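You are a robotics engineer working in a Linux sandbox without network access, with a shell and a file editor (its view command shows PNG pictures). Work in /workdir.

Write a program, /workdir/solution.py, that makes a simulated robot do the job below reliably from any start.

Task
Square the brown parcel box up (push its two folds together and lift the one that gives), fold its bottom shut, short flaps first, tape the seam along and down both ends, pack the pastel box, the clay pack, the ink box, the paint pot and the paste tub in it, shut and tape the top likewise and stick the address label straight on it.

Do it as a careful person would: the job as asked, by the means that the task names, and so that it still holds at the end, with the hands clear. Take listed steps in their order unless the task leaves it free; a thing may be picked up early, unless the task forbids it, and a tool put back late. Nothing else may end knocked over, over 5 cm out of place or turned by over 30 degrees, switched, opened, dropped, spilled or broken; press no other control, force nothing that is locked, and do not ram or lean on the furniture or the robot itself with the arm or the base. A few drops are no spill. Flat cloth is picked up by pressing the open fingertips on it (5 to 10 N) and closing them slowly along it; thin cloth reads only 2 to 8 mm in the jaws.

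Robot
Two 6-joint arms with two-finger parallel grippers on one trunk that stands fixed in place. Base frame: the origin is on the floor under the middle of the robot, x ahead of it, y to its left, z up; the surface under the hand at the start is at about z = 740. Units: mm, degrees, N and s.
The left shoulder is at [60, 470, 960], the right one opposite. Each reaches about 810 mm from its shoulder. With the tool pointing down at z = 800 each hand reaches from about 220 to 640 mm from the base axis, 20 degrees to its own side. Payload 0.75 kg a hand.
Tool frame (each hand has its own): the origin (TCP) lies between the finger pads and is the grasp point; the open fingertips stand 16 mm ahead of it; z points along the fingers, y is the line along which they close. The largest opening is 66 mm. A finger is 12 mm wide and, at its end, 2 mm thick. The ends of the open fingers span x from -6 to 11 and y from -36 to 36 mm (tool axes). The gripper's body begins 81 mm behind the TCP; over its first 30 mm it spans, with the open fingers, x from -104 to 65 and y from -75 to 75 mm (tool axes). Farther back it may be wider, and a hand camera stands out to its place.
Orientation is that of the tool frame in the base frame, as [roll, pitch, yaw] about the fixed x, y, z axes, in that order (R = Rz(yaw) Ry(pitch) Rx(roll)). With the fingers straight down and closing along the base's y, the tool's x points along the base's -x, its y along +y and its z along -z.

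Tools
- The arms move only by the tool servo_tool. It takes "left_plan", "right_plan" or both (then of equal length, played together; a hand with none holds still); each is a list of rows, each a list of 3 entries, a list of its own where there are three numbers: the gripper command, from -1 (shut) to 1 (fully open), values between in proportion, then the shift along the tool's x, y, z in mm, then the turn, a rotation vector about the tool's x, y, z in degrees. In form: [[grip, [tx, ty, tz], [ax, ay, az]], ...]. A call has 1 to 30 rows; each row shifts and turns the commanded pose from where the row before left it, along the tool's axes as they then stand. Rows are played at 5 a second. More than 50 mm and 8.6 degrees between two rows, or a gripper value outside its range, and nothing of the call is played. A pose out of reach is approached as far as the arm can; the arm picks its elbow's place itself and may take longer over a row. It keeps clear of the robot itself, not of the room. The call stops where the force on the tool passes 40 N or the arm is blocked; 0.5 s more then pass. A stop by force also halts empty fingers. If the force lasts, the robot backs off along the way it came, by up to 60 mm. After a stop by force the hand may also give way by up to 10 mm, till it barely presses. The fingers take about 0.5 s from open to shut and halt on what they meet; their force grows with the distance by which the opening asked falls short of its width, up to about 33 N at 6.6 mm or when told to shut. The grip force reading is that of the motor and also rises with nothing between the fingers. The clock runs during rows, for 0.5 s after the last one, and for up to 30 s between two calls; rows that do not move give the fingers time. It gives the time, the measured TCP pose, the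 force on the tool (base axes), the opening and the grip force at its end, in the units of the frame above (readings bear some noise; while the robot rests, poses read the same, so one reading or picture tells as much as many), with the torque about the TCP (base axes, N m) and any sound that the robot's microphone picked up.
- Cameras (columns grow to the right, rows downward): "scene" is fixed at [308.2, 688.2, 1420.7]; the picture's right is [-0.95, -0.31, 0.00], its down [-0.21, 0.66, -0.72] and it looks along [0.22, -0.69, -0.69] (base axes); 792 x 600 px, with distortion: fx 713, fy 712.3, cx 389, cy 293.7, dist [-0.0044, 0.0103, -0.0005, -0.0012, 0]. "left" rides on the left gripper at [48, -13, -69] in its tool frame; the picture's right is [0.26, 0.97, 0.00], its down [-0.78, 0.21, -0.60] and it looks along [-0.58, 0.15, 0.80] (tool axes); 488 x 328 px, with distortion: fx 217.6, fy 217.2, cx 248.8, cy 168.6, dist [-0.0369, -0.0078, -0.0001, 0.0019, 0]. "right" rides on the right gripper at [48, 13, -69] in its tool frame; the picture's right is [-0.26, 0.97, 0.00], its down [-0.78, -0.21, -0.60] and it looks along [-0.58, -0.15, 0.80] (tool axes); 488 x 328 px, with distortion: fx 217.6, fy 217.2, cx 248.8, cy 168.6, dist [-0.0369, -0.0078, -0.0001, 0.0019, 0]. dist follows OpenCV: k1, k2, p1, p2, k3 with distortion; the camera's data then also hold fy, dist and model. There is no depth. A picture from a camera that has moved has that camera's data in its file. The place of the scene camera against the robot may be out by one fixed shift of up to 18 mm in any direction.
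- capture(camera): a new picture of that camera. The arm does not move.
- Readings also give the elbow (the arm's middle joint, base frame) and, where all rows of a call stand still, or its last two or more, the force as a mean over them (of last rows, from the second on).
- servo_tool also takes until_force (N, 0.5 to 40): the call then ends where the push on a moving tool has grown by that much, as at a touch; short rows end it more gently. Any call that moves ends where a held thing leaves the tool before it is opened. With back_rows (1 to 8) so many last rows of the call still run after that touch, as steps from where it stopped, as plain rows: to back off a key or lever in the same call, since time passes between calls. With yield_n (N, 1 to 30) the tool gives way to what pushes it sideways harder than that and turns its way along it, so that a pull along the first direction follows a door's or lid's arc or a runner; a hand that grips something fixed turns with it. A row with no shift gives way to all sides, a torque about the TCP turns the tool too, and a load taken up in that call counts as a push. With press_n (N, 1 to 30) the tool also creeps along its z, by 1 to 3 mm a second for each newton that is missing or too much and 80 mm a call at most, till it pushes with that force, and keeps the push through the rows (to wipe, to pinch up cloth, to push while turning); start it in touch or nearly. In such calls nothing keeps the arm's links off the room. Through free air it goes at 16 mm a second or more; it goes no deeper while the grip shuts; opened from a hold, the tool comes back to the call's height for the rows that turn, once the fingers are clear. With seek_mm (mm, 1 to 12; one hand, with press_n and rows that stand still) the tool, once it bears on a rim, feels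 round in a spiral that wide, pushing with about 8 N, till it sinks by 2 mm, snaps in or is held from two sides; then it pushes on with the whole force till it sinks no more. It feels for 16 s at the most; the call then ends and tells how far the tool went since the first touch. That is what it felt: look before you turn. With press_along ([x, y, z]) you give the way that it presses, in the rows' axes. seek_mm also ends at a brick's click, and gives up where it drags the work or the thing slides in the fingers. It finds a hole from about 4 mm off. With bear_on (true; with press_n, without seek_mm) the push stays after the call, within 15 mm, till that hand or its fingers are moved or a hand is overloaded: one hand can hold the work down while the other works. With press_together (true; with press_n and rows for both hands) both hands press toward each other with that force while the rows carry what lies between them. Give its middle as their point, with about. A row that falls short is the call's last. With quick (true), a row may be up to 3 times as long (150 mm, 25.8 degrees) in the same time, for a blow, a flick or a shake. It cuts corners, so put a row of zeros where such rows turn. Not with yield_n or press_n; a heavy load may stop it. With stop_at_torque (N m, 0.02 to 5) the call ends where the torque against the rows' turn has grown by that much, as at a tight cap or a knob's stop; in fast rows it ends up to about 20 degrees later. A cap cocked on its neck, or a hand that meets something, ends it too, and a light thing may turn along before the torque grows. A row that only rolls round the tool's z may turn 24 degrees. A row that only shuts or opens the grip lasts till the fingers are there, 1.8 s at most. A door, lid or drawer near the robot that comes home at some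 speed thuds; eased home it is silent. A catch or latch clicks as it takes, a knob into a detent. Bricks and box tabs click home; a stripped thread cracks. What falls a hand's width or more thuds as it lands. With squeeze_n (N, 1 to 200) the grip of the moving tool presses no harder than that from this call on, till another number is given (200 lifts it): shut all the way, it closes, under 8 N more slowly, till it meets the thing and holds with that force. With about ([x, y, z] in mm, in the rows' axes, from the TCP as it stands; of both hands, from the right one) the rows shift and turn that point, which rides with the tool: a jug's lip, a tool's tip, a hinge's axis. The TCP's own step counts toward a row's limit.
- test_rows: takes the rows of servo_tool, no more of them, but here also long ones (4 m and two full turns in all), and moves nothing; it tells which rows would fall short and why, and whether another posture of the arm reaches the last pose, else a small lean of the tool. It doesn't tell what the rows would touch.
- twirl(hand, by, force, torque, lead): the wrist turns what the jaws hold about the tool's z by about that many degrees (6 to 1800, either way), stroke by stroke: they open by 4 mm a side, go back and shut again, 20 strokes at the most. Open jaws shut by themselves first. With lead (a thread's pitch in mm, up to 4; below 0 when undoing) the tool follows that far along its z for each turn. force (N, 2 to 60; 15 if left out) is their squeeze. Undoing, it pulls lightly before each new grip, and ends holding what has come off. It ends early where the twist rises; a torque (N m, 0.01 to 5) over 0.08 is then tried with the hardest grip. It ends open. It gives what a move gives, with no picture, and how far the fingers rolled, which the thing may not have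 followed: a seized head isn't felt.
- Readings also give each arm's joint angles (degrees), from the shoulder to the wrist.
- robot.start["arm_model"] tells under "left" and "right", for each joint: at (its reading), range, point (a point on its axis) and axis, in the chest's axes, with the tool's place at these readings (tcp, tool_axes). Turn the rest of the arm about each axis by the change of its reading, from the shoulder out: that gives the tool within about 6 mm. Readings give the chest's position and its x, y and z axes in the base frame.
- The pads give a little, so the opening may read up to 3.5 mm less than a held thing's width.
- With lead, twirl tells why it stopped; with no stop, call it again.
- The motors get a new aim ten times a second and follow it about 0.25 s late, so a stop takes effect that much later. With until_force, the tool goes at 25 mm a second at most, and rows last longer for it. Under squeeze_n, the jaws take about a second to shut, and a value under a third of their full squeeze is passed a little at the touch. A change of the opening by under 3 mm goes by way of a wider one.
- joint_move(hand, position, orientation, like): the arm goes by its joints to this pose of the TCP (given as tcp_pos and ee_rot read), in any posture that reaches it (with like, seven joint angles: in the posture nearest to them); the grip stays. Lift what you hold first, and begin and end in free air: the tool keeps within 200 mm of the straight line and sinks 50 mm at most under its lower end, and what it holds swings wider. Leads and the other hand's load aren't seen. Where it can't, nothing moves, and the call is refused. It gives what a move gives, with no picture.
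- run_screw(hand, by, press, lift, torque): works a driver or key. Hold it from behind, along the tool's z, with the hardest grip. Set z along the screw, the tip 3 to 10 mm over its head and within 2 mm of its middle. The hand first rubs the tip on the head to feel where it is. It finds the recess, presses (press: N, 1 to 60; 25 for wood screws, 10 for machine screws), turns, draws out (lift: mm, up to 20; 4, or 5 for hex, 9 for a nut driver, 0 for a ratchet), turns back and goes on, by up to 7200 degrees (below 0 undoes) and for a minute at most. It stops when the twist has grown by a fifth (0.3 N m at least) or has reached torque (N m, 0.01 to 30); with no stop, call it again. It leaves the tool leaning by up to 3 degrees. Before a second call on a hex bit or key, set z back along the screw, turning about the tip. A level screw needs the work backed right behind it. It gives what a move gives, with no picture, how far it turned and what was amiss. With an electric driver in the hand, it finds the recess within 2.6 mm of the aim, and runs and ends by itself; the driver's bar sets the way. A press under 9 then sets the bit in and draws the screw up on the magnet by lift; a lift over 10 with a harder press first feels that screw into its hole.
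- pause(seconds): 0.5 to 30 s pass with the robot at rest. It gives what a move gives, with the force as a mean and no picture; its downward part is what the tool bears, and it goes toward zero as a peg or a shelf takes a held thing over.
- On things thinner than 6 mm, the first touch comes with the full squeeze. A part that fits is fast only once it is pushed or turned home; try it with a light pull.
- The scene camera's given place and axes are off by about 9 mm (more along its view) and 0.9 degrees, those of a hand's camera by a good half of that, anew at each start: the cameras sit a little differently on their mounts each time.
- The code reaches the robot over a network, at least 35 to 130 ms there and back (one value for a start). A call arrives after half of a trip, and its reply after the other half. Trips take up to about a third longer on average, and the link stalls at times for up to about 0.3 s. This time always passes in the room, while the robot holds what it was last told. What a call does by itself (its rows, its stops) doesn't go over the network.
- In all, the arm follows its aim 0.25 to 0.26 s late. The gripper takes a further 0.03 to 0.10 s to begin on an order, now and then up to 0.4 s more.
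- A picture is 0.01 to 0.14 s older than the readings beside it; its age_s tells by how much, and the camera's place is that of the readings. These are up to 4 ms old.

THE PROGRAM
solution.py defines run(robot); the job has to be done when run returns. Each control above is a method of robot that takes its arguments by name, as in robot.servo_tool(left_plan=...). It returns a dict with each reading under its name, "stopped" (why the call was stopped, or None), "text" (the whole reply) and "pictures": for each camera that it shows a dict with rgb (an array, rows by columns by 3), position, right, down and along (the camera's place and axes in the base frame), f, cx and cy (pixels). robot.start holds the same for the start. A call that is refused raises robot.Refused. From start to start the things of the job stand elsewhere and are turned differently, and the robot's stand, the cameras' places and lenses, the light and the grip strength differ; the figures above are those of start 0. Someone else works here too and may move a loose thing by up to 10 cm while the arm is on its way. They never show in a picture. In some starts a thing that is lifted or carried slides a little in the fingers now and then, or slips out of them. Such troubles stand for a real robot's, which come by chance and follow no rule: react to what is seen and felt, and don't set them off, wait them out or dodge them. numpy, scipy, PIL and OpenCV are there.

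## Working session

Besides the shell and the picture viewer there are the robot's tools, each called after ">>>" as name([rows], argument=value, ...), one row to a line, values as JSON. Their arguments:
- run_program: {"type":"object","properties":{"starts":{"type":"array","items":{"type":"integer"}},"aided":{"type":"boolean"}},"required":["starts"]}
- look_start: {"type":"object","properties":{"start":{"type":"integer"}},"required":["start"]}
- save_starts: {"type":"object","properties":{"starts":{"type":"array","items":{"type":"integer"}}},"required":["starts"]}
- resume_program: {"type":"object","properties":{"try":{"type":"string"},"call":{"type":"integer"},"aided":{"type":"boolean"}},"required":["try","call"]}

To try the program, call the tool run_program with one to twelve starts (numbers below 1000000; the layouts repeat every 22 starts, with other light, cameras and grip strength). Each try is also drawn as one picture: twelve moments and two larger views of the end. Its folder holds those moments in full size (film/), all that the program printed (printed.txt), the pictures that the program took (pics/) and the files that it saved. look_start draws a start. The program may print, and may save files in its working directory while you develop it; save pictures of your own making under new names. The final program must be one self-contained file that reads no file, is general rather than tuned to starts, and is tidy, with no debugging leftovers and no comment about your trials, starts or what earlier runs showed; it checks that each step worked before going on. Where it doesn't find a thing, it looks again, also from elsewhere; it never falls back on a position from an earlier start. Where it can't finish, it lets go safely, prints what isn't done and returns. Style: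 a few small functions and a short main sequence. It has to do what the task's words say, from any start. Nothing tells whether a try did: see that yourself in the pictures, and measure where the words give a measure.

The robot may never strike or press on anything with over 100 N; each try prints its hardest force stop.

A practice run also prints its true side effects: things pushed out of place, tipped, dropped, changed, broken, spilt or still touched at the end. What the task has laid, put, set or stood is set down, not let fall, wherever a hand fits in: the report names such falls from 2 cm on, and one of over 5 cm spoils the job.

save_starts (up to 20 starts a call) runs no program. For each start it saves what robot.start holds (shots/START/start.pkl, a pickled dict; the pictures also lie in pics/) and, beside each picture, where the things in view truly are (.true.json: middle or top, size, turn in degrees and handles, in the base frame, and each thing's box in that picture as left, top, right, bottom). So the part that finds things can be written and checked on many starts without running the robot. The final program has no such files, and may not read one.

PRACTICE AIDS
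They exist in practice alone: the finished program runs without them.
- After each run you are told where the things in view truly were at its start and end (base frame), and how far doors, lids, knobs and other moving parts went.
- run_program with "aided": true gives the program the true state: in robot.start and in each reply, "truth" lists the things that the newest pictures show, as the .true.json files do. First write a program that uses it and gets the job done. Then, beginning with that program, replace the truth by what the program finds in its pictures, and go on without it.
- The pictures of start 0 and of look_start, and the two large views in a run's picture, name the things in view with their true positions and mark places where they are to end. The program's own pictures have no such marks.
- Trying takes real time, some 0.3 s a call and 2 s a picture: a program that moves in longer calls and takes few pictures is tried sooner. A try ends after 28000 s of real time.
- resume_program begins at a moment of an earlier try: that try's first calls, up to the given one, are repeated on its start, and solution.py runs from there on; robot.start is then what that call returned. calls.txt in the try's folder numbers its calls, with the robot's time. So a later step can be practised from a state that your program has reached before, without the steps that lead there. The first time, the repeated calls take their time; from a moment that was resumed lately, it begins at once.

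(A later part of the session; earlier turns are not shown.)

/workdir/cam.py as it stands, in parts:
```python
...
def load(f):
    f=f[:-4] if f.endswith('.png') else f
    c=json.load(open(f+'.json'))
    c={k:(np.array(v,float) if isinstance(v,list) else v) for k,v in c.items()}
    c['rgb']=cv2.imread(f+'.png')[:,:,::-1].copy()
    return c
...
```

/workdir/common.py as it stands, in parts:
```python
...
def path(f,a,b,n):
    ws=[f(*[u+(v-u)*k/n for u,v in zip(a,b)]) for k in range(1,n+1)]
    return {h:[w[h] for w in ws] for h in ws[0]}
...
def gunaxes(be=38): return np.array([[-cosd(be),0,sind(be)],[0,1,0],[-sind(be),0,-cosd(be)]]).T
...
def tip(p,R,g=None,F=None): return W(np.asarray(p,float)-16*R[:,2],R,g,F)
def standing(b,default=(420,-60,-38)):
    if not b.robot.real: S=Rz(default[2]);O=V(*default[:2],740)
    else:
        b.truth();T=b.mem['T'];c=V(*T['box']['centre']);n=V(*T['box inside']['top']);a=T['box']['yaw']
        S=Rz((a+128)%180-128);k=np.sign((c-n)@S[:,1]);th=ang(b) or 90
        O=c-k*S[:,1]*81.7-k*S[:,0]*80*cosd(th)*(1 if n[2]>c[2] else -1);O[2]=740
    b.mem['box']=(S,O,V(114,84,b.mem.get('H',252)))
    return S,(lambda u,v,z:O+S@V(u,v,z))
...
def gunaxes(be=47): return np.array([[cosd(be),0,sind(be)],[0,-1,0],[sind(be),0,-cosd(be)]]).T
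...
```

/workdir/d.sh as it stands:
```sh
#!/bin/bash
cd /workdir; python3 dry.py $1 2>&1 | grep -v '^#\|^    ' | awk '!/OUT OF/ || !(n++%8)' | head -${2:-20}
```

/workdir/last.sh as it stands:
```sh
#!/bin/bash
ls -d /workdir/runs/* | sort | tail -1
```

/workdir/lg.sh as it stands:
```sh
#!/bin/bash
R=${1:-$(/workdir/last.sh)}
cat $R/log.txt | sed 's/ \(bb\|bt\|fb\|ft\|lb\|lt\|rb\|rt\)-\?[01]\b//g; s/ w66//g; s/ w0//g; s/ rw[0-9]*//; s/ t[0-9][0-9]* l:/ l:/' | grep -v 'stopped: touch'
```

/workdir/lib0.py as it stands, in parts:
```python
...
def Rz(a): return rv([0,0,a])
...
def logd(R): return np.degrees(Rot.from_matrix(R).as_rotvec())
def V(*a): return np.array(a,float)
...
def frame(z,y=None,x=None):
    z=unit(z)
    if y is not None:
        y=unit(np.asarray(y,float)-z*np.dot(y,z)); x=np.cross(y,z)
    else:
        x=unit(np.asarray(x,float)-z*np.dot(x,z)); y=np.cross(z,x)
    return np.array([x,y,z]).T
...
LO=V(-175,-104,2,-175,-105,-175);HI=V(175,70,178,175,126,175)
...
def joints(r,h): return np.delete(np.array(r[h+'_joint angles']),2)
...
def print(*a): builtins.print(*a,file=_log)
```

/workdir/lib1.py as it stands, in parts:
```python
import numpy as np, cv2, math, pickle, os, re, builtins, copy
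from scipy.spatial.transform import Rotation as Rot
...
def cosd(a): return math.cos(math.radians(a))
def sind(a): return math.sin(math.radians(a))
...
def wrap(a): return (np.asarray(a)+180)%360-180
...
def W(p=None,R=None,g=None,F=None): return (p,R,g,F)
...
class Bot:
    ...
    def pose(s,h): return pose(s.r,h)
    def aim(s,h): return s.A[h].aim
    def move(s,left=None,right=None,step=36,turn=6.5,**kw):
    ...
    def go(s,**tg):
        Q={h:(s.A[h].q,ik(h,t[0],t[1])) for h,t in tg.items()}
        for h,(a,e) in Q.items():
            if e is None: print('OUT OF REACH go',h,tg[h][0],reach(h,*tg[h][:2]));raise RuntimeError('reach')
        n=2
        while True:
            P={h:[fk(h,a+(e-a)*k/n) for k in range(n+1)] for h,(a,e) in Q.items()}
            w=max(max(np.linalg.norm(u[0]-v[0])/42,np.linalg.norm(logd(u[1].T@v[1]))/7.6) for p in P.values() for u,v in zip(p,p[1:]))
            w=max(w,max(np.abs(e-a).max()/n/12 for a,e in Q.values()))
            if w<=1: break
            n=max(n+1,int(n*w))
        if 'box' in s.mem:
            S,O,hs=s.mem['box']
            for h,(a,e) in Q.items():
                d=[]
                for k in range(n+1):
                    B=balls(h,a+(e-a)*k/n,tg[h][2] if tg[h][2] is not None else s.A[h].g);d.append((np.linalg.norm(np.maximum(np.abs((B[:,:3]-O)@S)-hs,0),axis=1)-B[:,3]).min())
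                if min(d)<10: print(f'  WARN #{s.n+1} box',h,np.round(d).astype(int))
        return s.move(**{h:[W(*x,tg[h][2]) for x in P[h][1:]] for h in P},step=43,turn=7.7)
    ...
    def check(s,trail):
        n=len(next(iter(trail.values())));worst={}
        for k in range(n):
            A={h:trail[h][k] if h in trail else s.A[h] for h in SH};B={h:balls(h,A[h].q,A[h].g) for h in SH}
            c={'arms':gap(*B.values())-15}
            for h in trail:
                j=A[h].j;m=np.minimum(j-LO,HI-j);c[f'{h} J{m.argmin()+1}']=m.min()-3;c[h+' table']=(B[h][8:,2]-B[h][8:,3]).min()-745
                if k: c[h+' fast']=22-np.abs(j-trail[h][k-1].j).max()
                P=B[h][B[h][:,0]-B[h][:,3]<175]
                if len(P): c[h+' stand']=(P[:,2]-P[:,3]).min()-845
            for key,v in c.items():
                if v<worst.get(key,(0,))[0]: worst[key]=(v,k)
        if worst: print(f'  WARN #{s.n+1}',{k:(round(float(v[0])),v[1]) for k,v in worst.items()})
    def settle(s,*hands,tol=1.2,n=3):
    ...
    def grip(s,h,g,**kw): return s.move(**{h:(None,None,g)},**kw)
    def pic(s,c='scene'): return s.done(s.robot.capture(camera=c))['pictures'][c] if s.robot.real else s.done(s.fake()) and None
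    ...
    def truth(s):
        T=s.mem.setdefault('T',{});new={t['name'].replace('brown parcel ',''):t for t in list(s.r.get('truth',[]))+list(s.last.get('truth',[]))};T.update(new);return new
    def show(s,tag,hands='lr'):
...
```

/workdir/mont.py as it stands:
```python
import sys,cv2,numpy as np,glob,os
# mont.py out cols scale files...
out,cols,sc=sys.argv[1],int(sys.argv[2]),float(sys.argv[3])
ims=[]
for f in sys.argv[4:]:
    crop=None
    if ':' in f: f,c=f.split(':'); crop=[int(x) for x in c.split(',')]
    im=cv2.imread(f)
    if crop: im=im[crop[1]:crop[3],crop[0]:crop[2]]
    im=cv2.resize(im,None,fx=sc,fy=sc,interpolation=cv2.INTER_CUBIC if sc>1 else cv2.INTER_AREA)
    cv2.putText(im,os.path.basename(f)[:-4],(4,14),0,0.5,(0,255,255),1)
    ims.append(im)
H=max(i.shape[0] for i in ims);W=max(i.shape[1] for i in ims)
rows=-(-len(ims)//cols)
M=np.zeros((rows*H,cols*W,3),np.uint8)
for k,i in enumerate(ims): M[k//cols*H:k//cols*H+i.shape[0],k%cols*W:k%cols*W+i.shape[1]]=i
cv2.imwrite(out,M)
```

```bash
cd /workdir; for n in 044 047 048 049 055; do echo "=== $n"; tail -n +3 runs/${n}_start33/solution.py; done; cat dry.py; nproc; free -g
```

```text
=== 044
def run(robot):
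    b=Bot(robot,('043_start33',87))
    S,P=standing(b);print(P(0,0,0),S[:,0]*100);u_=S[:,0]
    RL=lean(S,-25,-8,90);RR=lean(S,22,-22,90)
    def short(a,r=58,off=0,F=0):
        u=110-r*sind(a)+(3.4+off)*cosd(a);z=168+r*cosd(a)+(3.4+off)*sind(a)-7
        return dict(left=pad(P(-u,0,z),RL,-u_,0,S@V(cosd(a),0,-sind(a))*F),right=pad(P(u,0,z),RR,u_,0,S@V(-cosd(a),0,-sind(a))*F))
    b.go(**short(0,112,off=16))
    b.move(**short(0,off=14));b.show('at')
    b.move(**short(0,off=0),step=8);b.show(0)
    for a in (10,20,35,50,70,90,110):
        b.move(**short(a,F=4),step=8);b.show(a)
    for a,r in ((125,52),(140,48),(155,45),(170,45)):
        b.move(**short(a,r,F=4),step=8);b.show(a)
    b.pic()
    b.move(**path(short,[170,45],[50,58],6));b.pause(2);b.pic();b.show('short')
=== 047
def run(robot):
    b=Bot(robot,('045_start33',106))
    b.pic()
    S,P=standing(b,(415,-69,-43));print(P(0,0,0),S[:,0]*100);u_=S[:,0];v_=S[:,1]
    RH=lean(S,0,-3,90);G=lambda a,**k:flapgrip(S,P,172-5,a,**k)
    b.go(left=G(0,back=70,g=.6),right=tip(P(0,-15,270),RH,1))
    b.move(left=G(0),right=tip(P(0,-15,200),RH));b.grip('left',-1);b.show('grip')
    b.move(right=tip(P(0,-15,146),RH),left=G(0,F=-6*Z),step=10);b.show('hold');b.pic('left')
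    for a in (12,25,40,55): b.move(left=G(a,F=-8*Z-v_*2),turn=3);b.show(a)
    b.pic()
    RR=lean(S,10,-35,90)
    def long(a,r=58,off=0,F=0):
        v=80-r*sind(a)+(3.4+off)*cosd(a);z=172+r*cosd(a)+(3.4+off)*sind(a)-7
        return dict(right=tip(P(30,-v,z),RR,-1,S@V(0,cosd(a),-sind(a))*F))
    b.move(right=tip(P(0,-15,285),RH));b.show('out')
    b.move(right=tip(P(30,-115,285),RR,-1));b.move(**long(0,off=25));b.move(**long(0),step=8);b.show(0)
    for a in (10,20,35,50,70,92):
        b.move(**long(a,F=4),step=8);b.show(a)
    b.pic()
=== 048
def run(robot):
    b=Bot(robot,('047_start33',118))
    S,P=standing(b,(415,-69,-43));print(P(0,0,0),S[:,0]*100);u_=S[:,0];v_=S[:,1]
    G=lambda a,k,**kw:flapgrip(S,P,172-5,a,k,**kw,**(dict(pitch=80,roll=1) if k<0 else {}))
    b.move(right=W(V(400,-330,1020),DOWN))
    for k in (1,-1):
        if k<0:
            b.go(left=G(0,k,back=80,g=.6));b.move(left=G(0,k));b.grip('left',-1);b.move(left=G(0,k,F=-6*Z));b.show('grip')
            for a in (20,40,55): b.move(left=G(a,k,F=-8*Z-k*v_*2),turn=4);b.show(a)
        for a in (68,78): b.move(left=G(a,k,F=-8*Z),turn=4);b.show(a)
        b.move(left=[G(58,k),G(40,k,F=0*Z)]);b.grip('left',-.4);b.move(left=G(40,k,back=70));b.pic();b.show('rel')
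    S,P=standing(b,(415,-69,-43))
    RL=lean(S,-25,0,0)
    b.go(left=tip(P(-40,25,275),RL,1))
    b.move(left=tip(P(-40,15,235),RL));b.show('a')
    b.move(left=tip(P(-40,0,205),RL),step=10);b.show('b')
    b.move(left=tip(P(-40,0,168),RL,F=-8*Z),step=10);b.show('c');b.pic();b.pic('left')
=== 049
def run(robot):
    b=Bot(robot,('048_start33',138));b.mem['H']=240
    S,P=standing(b,(414,-58,-39));print(P(0,0,0),S[:,0]*100);u_=S[:,0];v_=S[:,1]
    RL=lean(S,-25,15,0);RR=lean(S,15,-35,90)
    def long(a,r=58,off=0,F=0,RL=RL):
        v=80-r*sind(a)+(3.4+off)*cosd(a);z=172+r*cosd(a)+(3.4+off)*sind(a)-7
        return dict(left=pad(P(-40,v,z),RL,v_,.5,S@V(0,-cosd(a),-sind(a))*F),right=tip(P(40,-v,z),RR,-1,S@V(0,cosd(a),-sind(a))*F))
    b.move(left=W(P(-190,0,300)))
    b.go(left=pad(P(-40,75,275),RL,v_,.5),right=tip(P(40,-90,275),RR,-1))
    b.move(**long(30,off=20));b.show('at')
    for a,F in((35,0),(55,2),(75,4),(92,5)): b.move(**long(a,F=F),step=8);b.show(a)
    RL=lean(S,-25,0,0)
    b.move(left=tip(P(-40,0,168),RL,F=-10*Z));b.show('across')
    b.move(right=tip(P(40,-60,240),RR,F=0*Z));b.pic();b.show('held');b.pic('left')
    b.move(right=W(V(430,-330,1000)));b.go(right=W(V(450,-397,900),DOWN,1));b.pic();b.show('x')
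=== 055
def run(robot):
    b=Bot(robot,('049_start33',152));b.mem['H']=176
    S,P=standing(b,(415,-58,-38));u_=S[:,0];v_=S[:,1];psi=math.degrees(math.atan2(u_[1],u_[0]))
    def tg(tag):
        b.show(tag);t=b.truth().get('red tape gun');O=P(0,0,0);p,R=b.pose('right')
        if t: print('    gun in tool',(V(*t['centre'])-p)@R,t['yaw'],t['tilt'],t['size'],'rot',logd(R@b.aim('right')[1].T)@S)
    RG=gunaxes(5).T
    b.go(right=W(V(440,-397,850),RG));b.settle('right');b.pic('right')
    b.move(right=W(V(450,-397,764),RG),step=12);b.settle('right');b.grip('right',-1);b.pic();tg('grip')
    for a in (15,30,45,60,70):
        b.move(right=W(V(450+120*(1-cosd(a)),-397,764+200*sind(a))),step=15);b.pic();tg(a)
    b.move(right=W(V(450,-397,1020)));b.pic();tg('lift')
    b.move(right=W(V(450,-397,1020),gunaxes(25).T));b.pic();tg('tilt')
    G=gunaxes(58);A=b.A['right'];A.at=G@V(192,-31,0);A.load=(2.5,G@V(90,10,0))
    g=lambda u,z,l,F=None:W(*gun(P(u,0,z),l,psi),None,F)
    b.go(right=W(*gun(P(190,-60,200),-8,psi)));b.move(right=g(130,210,0));b.pic();b.pic('left');tg('near')
import sys,importlib;sys.path.insert(0,'/workdir')
import lib1,solution
solution.run(lib1.Dry(int(sys.argv[1]) if len(sys.argv)>1 else 33))
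2
               total        used        free      shared  buff/cache   available
Mem:               3           0           3           0           0           3
Swap:              0           0           0
```

View /workdir/start0/pics/000_scene.png

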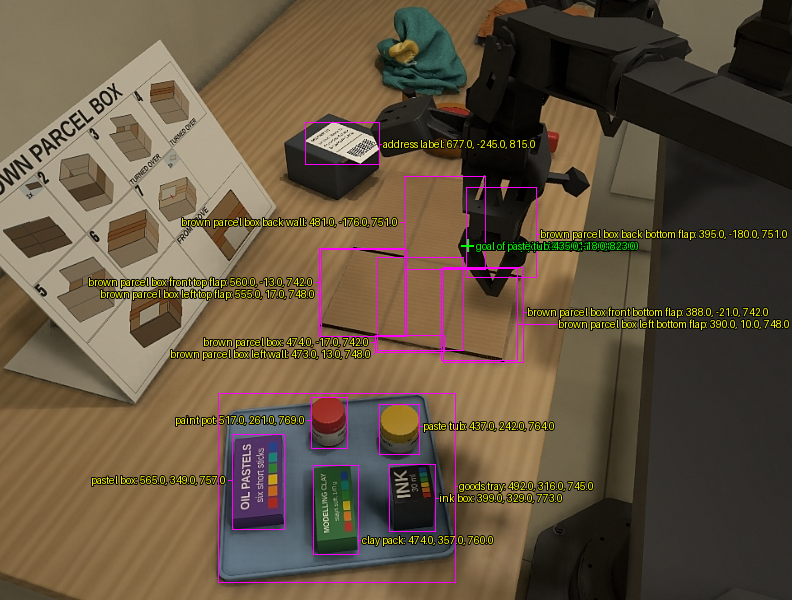

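```bash
cd /workdir; cat > solution.py <<'EOF'
import sys,time; sys.path.insert(0,'/workdir')
from common import *
def pinch(C,Q,pitch,off=0,F=0,g=1,flip=1):
    out={}
    for h,k in(('left',1),('right',-1)):
        R=Q@frame([0,-k*cosd(pitch),-sind(pitch)],x=flip*Z)
        out[h]=tip(V(*C)+Q@V(0,k*(83.4+off),0),R,g,-k*F*Q[:,1]+(.5*Z if F else 0))
    return out
@safe
def run(robot):
    b=Bot(robot,('059_start33',206));b.mem['H']=176
    A=b.A['right']
    def tg(tag):
        b.show(tag,'r');t=b.truth().get('red tape gun')
        if t: print('    gun',t['centre'],t['yaw'],t['tilt'])
    b.move(left=W(V(300,200,1020)))
    b.go(right=W(V(450,-397,900),gunaxes(30).T));b.pic();tg('over')
    b.move(right=W(V(450,-397,830)));b.pic();tg('830')
    A.load=(0,0*Z);A.at=0*Z
    b.move(right=W(V(450,-397,767)),step=8);b.pic();tg('767')
    b.grip('right',1);b.move(right=W(V(420,-397,830)));b.move(right=W(V(400,-397,900)));b.pic();tg('free')
    S,P=standing(b,(428,-73,-38));print(P(0,0,0))
    C=P(0,0,100)
    b.go(**pinch(C+V(0,0,130),S,35,off=40))
    b.move(**pinch(C,S,35,off=15));b.settle('left','right');b.show('at')
    b.move(**pinch(C,S,35,off=0),step=5);b.move(**pinch(C,S,35,F=7));b.pic();b.show('pinch')
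    D=V(410,-15,740+175)
    b.move(**pinch(C+75*Z,S,35,F=7),step=15);b.pic();b.show('lift')
    S2=Rz(-25)
    b.move(**pinch(D,S2,0,F=7),step=15,turn=4);b.pic();b.show('level')
    for a in range(45,181,45):
        b.move(**path(lambda a:pinch(D,S2@Ry(a),0,F=7),[a-45],[a],6),turn=7.6);b.pic();b.show(a)
    Q=S2@Ry(180)
    b.move(**pinch(D-50*Z,Q,-35,F=7),step=15,turn=4);b.show('pitch')
    b.move(**pinch(D-105*Z,Q,-35,F=7),step=8);b.pic();b.show('down')
    b.move(**pinch(D-105*Z,Q,-35,off=25),step=8);b.move(**pinch(D+30*Z,Q,-35,off=60));b.pic();b.show('free');print(b.truth().get('box'))
EOF
./d.sh 33
```

```text
  WARN #215 {'right fast': (-13, 2)}
[428. -73. 740.]
OUT OF REACH go left [512.   34.6 979.2] 646.0710656322203
EXC RuntimeError('reach') [('run', 24), ('go', 116)]
```

```bash
cd /workdir; python3 - <<'EOF'
s=open('solution.py').read()
s=s.replace("C=P(0,0,100)","C=P(-42,0,100)").replace("D=V(410,-15,740+175)","D=V(410,-10,740+160)").replace("C+75*Z","C+55*Z").replace("S2@Ry(a)","S2@Ry(-a)").replace("D-105*Z","D-90*Z").replace("D-50*Z","D-40*Z").replace("C+V(0,0,130)","C+V(0,0,100)")
s=s.replace("b.go(right=W(V(450,-397,900),gunaxes(30).T))","b.move(right=W(V(450,-397,1020),gunaxes(47).T));b.move(right=W(V(450,-397,900),gunaxes(30).T))")
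open('solution.py','w').write(s)
EOF
./d.sh 33
cat > t2.py <<'EOF'
import sys; sys.path.insert(0,'/workdir')
from common import *
from solution import pinch
for flip in (1,-1):
  for a in (0,45,90,135,180):
    w=pinch(V(410,-10,900),Rz(-25)@Ry(-a),0,flip=flip)
    print(flip,a,[ik(h,*w[h][:2]) for h in w])
EOF
python3 t2.py
```

```text
/workdir/solution.py:30: UserWarning: Gimbal lock detected. Setting third angle to zero since it is not possible to uniquely determine all angles.
  b.move(**pinch(D,S2,0,F=7),step=15,turn=4);b.pic();b.show('level')
/workdir/solution.py:32: UserWarning: Gimbal lock detected. Setting third angle to zero since it is not possible to uniquely determine all angles.
  b.move(**path(lambda a:pinch(D,S2@Ry(-a),0,F=7),[a-45],[a],6),turn=7.6);b.pic();b.show(a)
  WARN #216 {'right fast': (-13, 2)}
[428. -73. 740.]
  WARN #220 {'right J4': (-2, 13)}
  WARN #221 {'right J4': (-7, 3)}
  WARN #222 {'right J4': (-7, 3)}
  WARN #223 {'right J4': (-7, 0)}
  WARN #225 {'right J4': (-7, 0)}
  WARN #227 {'right J4': (-6, 0)}
  WARN #235 {'right J6': (-1, 6)}
  WARN #237 {'right J6': (-1, 0)}
{'name': 'brown parcel box', 'centre': [478.0, -8.0, 866.0], 'size': [220.0, 91.0, 4.0], 'yaw': 142.0, 'tilt': 90, 'foot_top_z': [821.0, 912.0]}
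1 0 [array([23.7, 55.5, 71.6, 89.2, 91.1, 52.9]), array([ 40.2,  30.9, 132.2, 154.2,  74.6,   7.3])]
1 45 [array([23.7, 55.5, 71.6, 89.2, 91.1,  7.9]), array([ 40.2,  30.9, 132.2, 154.2,  74.6, -37.7])]
1 90 [array([ 23.7,  55.5,  71.6,  89.2,  91.1, -37.1]), array([ 40.2,  30.9, 132.2, 154.2,  74.6, -82.7])]
1 135 [array([ 23.7,  55.5,  71.6,  89.2,  91.1, -82.1]), array([  40.2,   30.9,  132.2,  154.2,   74.6, -127.7])]
1 180 [array([  23.7,   55.5,   71.6,   89.2,   91.1, -127.1]), array([  40.2,   30.9,  132.2,  154.2,   74.6, -172.7])]
-1 0 [array([  23.7,   55.5,   71.6,   89.2,   91.1, -127.1]), array([  40.2,   30.9,  132.2,  154.2,   74.6, -172.7])]
-1 45 [array([  23.7,   55.5,   71.6,   89.2,   91.1, -172.1]), array([ 40.2,  30.9, 132.2, 154.2,  74.6, 142.3])]
-1 90 [array([ 23.7,  55.5,  71.6,  89.2,  91.1, 142.9]), array([ 40.2,  30.9, 132.2, 154.2,  74.6,  97.3])]
-1 135 [array([23.7, 55.5, 71.6, 89.2, 91.1, 97.9]), array([ 40.2,  30.9, 132.2, 154.2,  74.6,  52.3])]
-1 180 [array([23.7, 55.5, 71.6, 89.2, 91.1, 52.9]), array([ 40.2,  30.9, 132.2, 154.2,  74.6,   7.3])]
```

```bash
cd /workdir; python3 - <<'EOF'
s=open('lib1.py').read()
s=s.replace("""        n=2
        while True:""","""        for h,(a,e) in list(Q.items()):
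            a=s.A[h].j;c=[wrap(x) for x in(e,e+V(0,0,0,180,-2*e[4],180))]
            Q[h]=(a,min(c,key=lambda x:np.abs(x-a).sum()+1e3*(np.minimum(x-LO,HI-x).min()<4)))
        n=2
        while True:""")
s=s.replace("import numpy as np,","import warnings;warnings.simplefilter('ignore')\nimport numpy as np,")
open('lib1.py','w').write(s)
s=open('solution.py').read()
a=s.index('def pinch');e=s.index('@safe')
s=s[:a]+'''def pinch(C,S,a,pitch,off=0,F=0):
    RL=S@frame([0,-cosd(pitch),-sind(pitch)],x=Z)@Rz(a);RR=S@frame([0,cosd(30),-sind(30)],x=Z);v=S[:,1];up=.5*Z*(F>0)
    return dict(left=tip(C+v*(83.4+off+6*sind(pitch)),RL,1,up-F*v),right=tip(C-v*(83.4+off+3),RR,-1,up+F*v))
'''+s[e:]
a=s.index('    C=P(')
s=s[:a]+'''    C=P(-35,0,100)
    b.go(**pinch(C+V(0,0,100),S,0,35,off=40))
    b.move(**pinch(C,S,0,35,off=15));b.settle('left','right');b.show('at')
    b.move(**pinch(C,S,0,35,off=0),step=5);b.move(**pinch(C,S,0,35,F=8));b.pic();b.show('pinch')
    D=V(425,-25,740+165)
    b.move(**pinch(C+55*Z,S,0,35,F=8),step=15);b.pic();b.show('lift')
    S2=Rz(-28)
    b.move(**pinch(D,S2,0,0,F=8),step=15,turn=4);b.pic();b.show('level')
    for a in range(45,181,45):
        b.move(**path(lambda a:pinch(D,S2,a,0,F=8),[a-45],[a],6),turn=7.6);b.pic();b.show(a)
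    b.move(**pinch(D-40*Z,S2,180,35,F=8),step=15,turn=4);b.show('pitch')
    b.move(**pinch(D-96*Z,S2,180,35,F=8),step=8);b.pic();b.show('down')
    b.move(**pinch(D-96*Z,S2,180,35,off=25),step=8);b.move(**pinch(D+30*Z,S2,180,35,off=60));b.pic();b.show('free');print(b.truth().get('box'))
'''
open('solution.py','w').write(s)
EOF
./d.sh 33; python3 -c "
from solution import *
S=Rz(0);print(logd(pinch(0*Z,S,10,0)['left'][1]@pinch(0*Z,S,0,0)['left'][1].T))"
```

```text
  WARN #216 {'right fast': (-13, 2)}
[428. -73. 740.]
OUT OF REACH go left [486.6  58.8 949.2] 607.0402795764269
EXC RuntimeError('reach') [('run', 21), ('go', 117)]
[  0. -10.   0.]
```

```bash
cd /workdir; sed -i 's/C+V(0,0,100),S,0,35,off=40/C+V(-10,0,90),S,0,35,off=30/' solution.py; ./d.sh 33
```

```text
  WARN #216 {'right fast': (-13, 2)}
[428. -73. 740.]
  WARN #219 {'right J6': (-7, 27)}
  WARN #220 {'right J6': (-7, 3), 'left J2': (0, 3)}
  WARN #221 {'left J2': (0, 0), 'right J6': (-7, 0)}
  WARN #222 {'right J6': (-7, 0)}
  WARN #224 {'right J6': (-7, 0)}
  WARN #226 {'right J6': (-5, 0)}
{'name': 'brown parcel box', 'centre': [478.0, -8.0, 866.0], 'size': [220.0, 91.0, 4.0], 'yaw': 142.0, 'tilt': 90, 'foot_top_z': [821.0, 912.0]}
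```

```bash
cd /workdir; sed -i 's/-sind(30)\],x=Z)/-sind(30)],x=-Z)/; s/S,0,35/S,0,40/g' solution.py; ./d.sh 33
```

```text
  WARN #216 {'right fast': (-13, 2)}
[428. -73. 740.]
{'name': 'brown parcel box', 'centre': [478.0, -8.0, 866.0], 'size': [220.0, 91.0, 4.0], 'yaw': 142.0, 'tilt': 90, 'foot_top_z': [821.0, 912.0]}
```

>>> resume_program(try="059_start33", call=206, aided=true)

```text
start 33: the program ran to its end; ended at 386 s after 13 calls; force stops 0; side effects: none; picture: runs/060_start33/film.png
truly, at the start (base frame, mm): brown parcel box middle [465.0, -25.0, 742.0], turned -90.0 degrees; pastel box middle [524.0, 411.0, 757.0], turned 19.0 degrees; brown parcel box inside top [425.0, -25.0, 823.0], turned -90.0 degrees; clay pack middle [508.0, 320.0, 760.0], turned 19.0 degrees; ink box middle [529.0, 243.0, 773.0], turned 19.0 degrees; paint pot middle [607.0, 355.0, 769.0], turned 109.0 degrees; paste tub middle [619.0, 274.0, 764.0], turned 109.0 degrees; address label middle [679.0, -180.0, 815.0], turned -90.0 degrees; goods tray middle [550.0, 335.0, 745.0], turned 19.0 degrees; brown parcel box front bottom flap middle [379.0, -25.0, 742.0], turned to 0.0 degrees (shut 90.0, open 0.0); brown parcel box left bottom flap middle [383.0, 5.0, 748.0], turned to 0.0 degrees (shut 90.0, open 0.0); brown parcel box back bottom flap middle [379.0, -185.0, 751.0], turned to 0.0 degrees (shut 90.0, open 0.0); brown parcel box right bottom flap middle [383.0, -215.0, 745.0], turned to -0.0 degrees (shut 90.0, open 0.0); brown parcel box left wall middle [465.0, 5.0, 748.0], turned to 2.0 degrees (shut 90.0, open 0.0); brown parcel box back wall middle [465.0, -185.0, 751.0], turned to 178.0 degrees (shut 90.0, open 0.0); brown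 parcel box right wall middle [465.0, -215.0, 745.0], turned to 2.0 degrees (shut 90.0, open 0.0)
truly, at the end (base frame, mm): brown parcel box middle [476.0, -6.0, 866.0], turned 142.0 degrees; pastel box middle [524.0, 411.0, 757.0], turned 19.0 degrees; brown parcel box inside top [426.0, -70.0, 906.0], turned 142.0 degrees; clay pack middle [508.0, 320.0, 760.0], turned 19.0 degrees; ink box middle [529.0, 243.0, 773.0], turned 19.0 degrees; paint pot middle [607.0, 355.0, 769.0], turned 109.0 degrees; paste tub middle [619.0, 274.0, 764.0], turned 109.0 degrees; address label middle [679.0, -180.0, 815.0], turned -90.0 degrees; brown parcel box back wall middle [376.0, -135.0, 866.0], turned to 90.2 degrees (shut 90.0, open 0.0); brown parcel box back bottom flap middle [401.0, -103.0, 912.0], turned to 90.1 degrees (shut 90.0, open 0.0); brown parcel box back top flap middle [376.0, -134.0, 780.0], turned to 1.2 degrees (shut 90.0, open 0.0); brown parcel box left bottom flap middle [482.0, -114.0, 908.0], turned to 90.0 degrees (shut 90.0, open 0.0); brown parcel box right bottom flap middle [370.0, -27.0, 908.0], turned to 90.0 degrees (shut 90.0, open 0.0); brown parcel box front bottom flap middle [451.0, -38.0, 912.0], turned to 90.3 degrees (shut 90.0, open 0.0); brown parcel box left wall middle [514.0, -139.0, 866.0], turned to 89.8 degrees (shut 90.0, open 0.0); brown parcel box right wall middle [337.0, -2.0, 866.0], turned to 89.8 degrees (shut 90.0, open 0.0)
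truly, parts that move: brown parcel box front bottom flap turns from 90 (shut) to 0 (open) degrees: 0 at the start, 0 to 90.3 on the way, 90.3 at the end; brown parcel box left bottom flap turns from 90 (shut) to 0 (open) degrees: 0 at the start, 0 to 90 on the way, 90 at the end; brown parcel box back bottom flap turns from 90 (shut) to 0 (open) degrees: 0 at the start, 0 to 90.3 on the way, 90.1 at the end; brown parcel box right bottom flap turns from 90 (shut) to 0 (open) degrees: -0 at the start, -0 to 90 on the way, 90 at the end; brown parcel box left wall turns from 90 (shut) to 0 (open) degrees: 2 at the start, 2 to 89.9 on the way, 89.8 at the end; brown parcel box back wall turns from 90 (shut) to 0 (open) degrees: 178 at the start, 90.1 to 178 on the way, 90.2 at the end; brown parcel box right wall turns from 90 (shut) to 0 (open) degrees: 2 at the start, 2 to 89.8 on the way, 89.8 at the end; brown parcel box back top flap turns from 90 (shut) to 0 (open) degrees: 0.8 at the start, 0.7 to 3.8 on the way, 1.2 at the end
```

```bash
cd /workdir; ./lg.sh; ls $(./last.sh) $(./last.sh)/pics | tail -40
```

```text
#210 over t373 r:[452 -395 900] e[2 2 0] F[-4 -1 -4] w22 | box[476 -6 866] y142 t90 bb90 lb90 lw90 rb90
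    gun [511.0, -380.0, 891.0] -1.0 19
#212 830 t374 r:[453 -394 832] e[3 3 2] F[0 0 -2] w22 | box[476 -6 866] y142 t90 fb90 lb90 lw90 rb90
    gun [512.0, -380.0, 824.0] -1.0 18
#214 767 t377 r:[451 -395 767] e[1 2 0] F[-3 -2 1] w22 | box[476 -6 866] y142 t90 fb90 lw90 rb90
    gun [513.0, -380.0, 775.0] -1.0 2
  WARN #216 {'right fast': (-13, 2)}
#218 free t382 r:[401 -396 901] e[1 1 1] F[0 0 -3] | box[476 -6 866] y142 t90 bb90 lb90 lw90 rb90
    gun [512.0, -384.0, 769.0] 1.0 0
[425.5 -70.2 740. ]
  FELL SHORT: right hand out of reach, approached as far as the arm can: row 15 (row 15: the arm can't take that pose from this posture; short by 7.0 mm and 4.0 degrees)
EXC RuntimeError('fell short') [('run', 21), ('go', 135), ('move', 99)]
/workdir/runs/060_start33:
calls.txt
film
film.png
log.txt
pics
printed.txt
solution.py
state.pkl

/workdir/runs/060_start33/pics:
261_scene.json
261_scene.png
265_scene.json
265_scene.png
267_scene.json
267_scene.png
269_scene.json
269_scene.png
273_scene.json
273_scene.png
```

```bash
cd /workdir; python3 - <<'EOF'
import pickle
from common import *
S=pickle.load(open('runs/060_start33/state.pkl','rb'))
for k in (214,216,218,219):
    A,n,mem,r=S[k]; print(k,joints(r,'right'),A['right'].j,pose(r,'right')[0],A['right'].aim[0],r['stopped']);
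print(r['text'][:900])
EOF
```

```text
214 [  13.9   23.3  131.9 -127.8    7.7  -38.8] [  14.1   23.2  131.9 -121.8    8.3  -45.6] [ 450.8 -395.1  767.1] [ 450. -397.  767.] None
216 [  15.3    7.4  137.6  -53.9    8.3 -113. ] [  15.7    7.7  137.6  -53.8    9.6 -112.9] [ 422.1 -395.1  832.6] [ 420. -397.  830.] None
218 [  16.4   -7.5  137.4  -20.    21.7 -146.9] [  16.9   -7.4  137.2  -22.1   22.8 -144.8] [ 401.1 -396.2  901.1] [ 400. -397.  900.] None
219 [ 35.3  -6.2 140.5  14.1   0.8 -92.8] [ 52.3  -4.9 143.9   0.7 -18.9  -0.5] [ 371.4 -248.6  913.2] [ 307.7 -151.3  938. ] None
clock: 386.2
left_tcp_pos: [419.3, 103.9, 1014.7]
left_ee_rot: [-133.9, 2.5, 146.1]
left_contact_force: [-5.9, 2.4, -0.9]
left_wrist_torque: [0.04, -0.14, 0.1]
left_width: 66.1
left_finger_force: 0.0
left_joint angles: [29.2, 29.7, 0.0, 67.6, 46.2, 86.6, -10.3]
left_elbow: [232.4, 373.2, 1190.8]
right_tcp_pos: [371.4, -248.6, 913.2]
right_ee_rot: [-135.7, 8.2, -62.6]
right_contact_force: [0.8, 0.9, 2.1]
right_wrist_torque: [-0.04, 0.13, 0.02]
right_width: 0.0
right_finger_force: 22.1
right_joint angles: [35.3, -6.2, 0.0, 140.5, 14.1, 0.8, -92.8]
right_elbow: [82.1, -455.2, 1264.1]
right hand out of reach, approached as far as the arm can: row 15 (row 15: the arm can't take that pose from this posture; short by 7.0 mm and 4.0 degrees)
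left joints allow a turn about the tool's z of: [160.0, -180.0]
right joints allow a turn about the tool's z of: [360.0, -100.0]
chest position: [0.1, -0.0,
```

```bash
cd /workdir; python3 - <<'EOF'
s=open('lib1.py').read()
s=s.replace("Q[h]=(a,min(c,key=lambda x:np.abs(x-a).sum()+1e3*(np.minimum(x-LO,HI-x).min()<4)))","Q[h]=(a,c[int(a[4]<0)])")
s=s.replace("                if k: c[h+' fast']","                c[h+' sing']=abs(j[4])-8\n                if k: c[h+' fast']")
open('lib1.py','w').write(s)
s=open('solution.py').read()
s=s.replace("RR=S@frame([0,cosd(30),-sind(30)],x=-Z)","RR=Rz(-8)@frame([0,cosd(35),-sind(35)],x=Z)")
a=s.index("    b.move(left=W(V(300,200,1020)))");e=s.index("    S,P=standing")
s=s[:a]+"    b.pic()\n"+s[e:]
s=s.replace("('059_start33',206)","('060_start33',218)")
s=s.replace("    b.go(**pinch(C+V(-10","    b.go(right=W(V(370,-250,1000),frame([0,.5,-1],x=Y),-1))\n    b.go(**pinch(C+V(-10")
open('solution.py','w').write(s)
EOF
./d.sh 33
```

```text
[428. -73. 740.]
{'name': 'brown parcel box', 'centre': [476.0, -6.0, 866.0], 'size': [220.0, 91.0, 4.0], 'yaw': 142.0, 'tilt': 90, 'foot_top_z': [821.0, 912.0]}
```

>>> resume_program(try="060_start33", call=218, aided=true)

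```text
start 33: the program ran to its end; ended at 428 s after 28 calls; force stops 0; side effects: none; picture: runs/061_start33/film.png
truly, at the start (base frame, mm): brown parcel box middle [465.0, -25.0, 742.0], turned -90.0 degrees; pastel box middle [524.0, 411.0, 757.0], turned 19.0 degrees; brown parcel box inside top [425.0, -25.0, 823.0], turned -90.0 degrees; clay pack middle [508.0, 320.0, 760.0], turned 19.0 degrees; ink box middle [529.0, 243.0, 773.0], turned 19.0 degrees; paint pot middle [607.0, 355.0, 769.0], turned 109.0 degrees; paste tub middle [619.0, 274.0, 764.0], turned 109.0 degrees; address label middle [679.0, -180.0, 815.0], turned -90.0 degrees; goods tray middle [550.0, 335.0, 745.0], turned 19.0 degrees; brown parcel box front bottom flap middle [379.0, -25.0, 742.0], turned to 0.0 degrees (shut 90.0, open 0.0); brown parcel box left bottom flap middle [383.0, 5.0, 748.0], turned to 0.0 degrees (shut 90.0, open 0.0); brown parcel box back bottom flap middle [379.0, -185.0, 751.0], turned to 0.0 degrees (shut 90.0, open 0.0); brown parcel box right bottom flap middle [383.0, -215.0, 745.0], turned to -0.0 degrees (shut 90.0, open 0.0); brown parcel box left wall middle [465.0, 5.0, 748.0], turned to 2.0 degrees (shut 90.0, open 0.0); brown parcel box back wall middle [465.0, -185.0, 751.0], turned to 178.0 degrees (shut 90.0, open 0.0); brown parcel box right wall middle [465.0, -215.0, 745.0], turned to 2.0 degrees (shut 90.0, open 0.0)
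truly, at the end (base frame, mm): brown parcel box middle [442.0, 60.0, 787.0], turned -32.0 degrees; pastel box middle [524.0, 411.0, 757.0], turned 19.0 degrees; clay pack middle [508.0, 320.0, 760.0], turned 19.0 degrees; ink box middle [529.0, 243.0, 773.0], turned 19.0 degrees; paint pot middle [607.0, 355.0, 769.0], turned 109.0 degrees; paste tub middle [619.0, 274.0, 764.0], turned 109.0 degrees; address label middle [679.0, -180.0, 815.0], turned -90.0 degrees; brown parcel box back top flap middle [355.0, -79.0, 874.0], turned to -0.5 degrees (shut 90.0, open 0.0); brown parcel box front top flap middle [442.0, 60.0, 874.0], turned to -0.4 degrees (shut 90.0, open 0.0); brown parcel box back wall middle [355.0, -79.0, 788.0], turned to 90.1 degrees (shut 90.0, open 0.0); brown parcel box right top flap middle [494.0, -68.0, 870.0], turned to 0.1 degrees (shut 90.0, open 0.0); brown parcel box left top flap middle [304.0, 49.0, 870.0], turned to 0.0 degrees (shut 90.0, open 0.0); brown parcel box right wall middle [494.0, -69.0, 787.0], turned to 89.9 degrees (shut 90.0, open 0.0); brown parcel box back bottom flap middle [377.0, -44.0, 742.0], turned to 89.9 degrees (shut 90.0, open 0.0); brown parcel box front bottom flap middle [420.0, 26.0, 742.0], turned to 90.2 degrees (shut 90.0, open 0.0); brown parcel box right bottom flap middle [459.0, -47.0, 746.0], turned to 89.9 degrees (shut 90.0, open 0.0)
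truly, parts that move: brown parcel box front bottom flap turns from 90 (shut) to 0 (open) degrees: 0 at the start, 0 to 90.3 on the way, 90.2 at the end; brown parcel box left bottom flap turns from 90 (shut) to 0 (open) degrees: 0 at the start, 0 to 90 on the way, 90 at the end; brown parcel box back bottom flap turns from 90 (shut) to 0 (open) degrees: 0 at the start, 0 to 90.1 on the way, 89.9 at the end; brown parcel box right bottom flap turns from 90 (shut) to 0 (open) degrees: -0 at the start, -0 to 90 on the way, 89.9 at the end; brown parcel box left wall turns from 90 (shut) to 0 (open) degrees: 2 at the start, 2 to 89.9 on the way, 89.9 at the end; brown parcel box back wall turns from 90 (shut) to 0 (open) degrees: 178 at the start, 90.1 to 178 on the way, 90.1 at the end; brown parcel box right wall turns from 90 (shut) to 0 (open) degrees: 2 at the start, 2 to 89.9 on the way, 89.9 at the end; brown parcel box right top flap turns from 90 (shut) to 0 (open) degrees: 0.1 at the start, 0.1 to 0.1 on the way, 0.1 at the end
```

```bash
cd /workdir; ./lg.sh | sed 's/ [a-z][a-z]90//g'; R=$(./last.sh); python3 mont.py v/a.png 4 0.7 $(ls $R/pics/*scene.png | tail -9 | sed 's/$/:200,20,760,460/')
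```

```text
[425.5 -70.2 740. ]
#225 at l:[469 42 850] e[0 0 0] F[0 1 2] r:[334 -142 850] e[0 -1 1] F[0 -1 2] | box[476 -6 866] y142 t90
#228 pinch l:[465 33 858] e[6 3 8] F[6 13 -2] r:[351 -133 850] e[8 -3 1] F[-9 -14 2] | box[483 -3 876] y144 t93
#230 lift l:[466 32 921] e[6 2 15] F[6 10 -2] r:[348 -131 907] e[5 -1 3] F[-6 -10 -5] | box[483 -6 940] y145 t98
#232 level l:[478 64 915] e[6 1 10] F[7 8 0] r:[386 -112 922] e[3 2 8] F[-10 -12 1] | box[504 33 943] y154 t94
#234 45 l:[478 64 916] e[7 1 10] F[6 8 1] r:[386 -111 922] e[3 3 8] F[-9 -11 0] | box[482 47 961] y156 t90
#236 90 l:[478 65 917] e[6 2 12] F[7 8 2] r:[385 -111 921] e[3 3 7] F[-7 -9 -1] | box[454 63 956] y-139 t86
#238 135 l:[478 65 917] e[6 3 12] F[5 10 1] r:[390 -115 921] e[7 -1 7] F[-6 -12 -2] | box[437 70 928] y-35 t84
#240 180 l:[476 66 913] e[5 3 8] F[-3 13 1] r:[392 -116 921] e[9 -2 7] F[-5 -12 1] | box[441 66 893] y-32 t84
#241 pitch l:[480 65 890] e[8 2 16] F[4 12 -3] r:[394 -118 883] e[11 -4 9] F[-2 -11 2] | box[444 65 860] y-32 t86
#243 down l:[482 65 833] e[10 2 15] F[-2 18 1] r:[395 -119 826] e[13 -5 8] F[-7 -15 2] | box[446 64 803] y-31 t86
#246 free l:[503 113 954] e[3 -3 10] F[0 0 -2] r:[355 -167 949] e[0 0 5] F[0 0 -2] | box[442 60 787] y-32 t90
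{'name': 'brown parcel box', 'centre': [442.0, 60.0, 787.0], 'size': [220.0, 91.0, 4.0], 'yaw': -32.0, 'tilt': 90, 'foot_top_z': [742.0, 833.0]}
```

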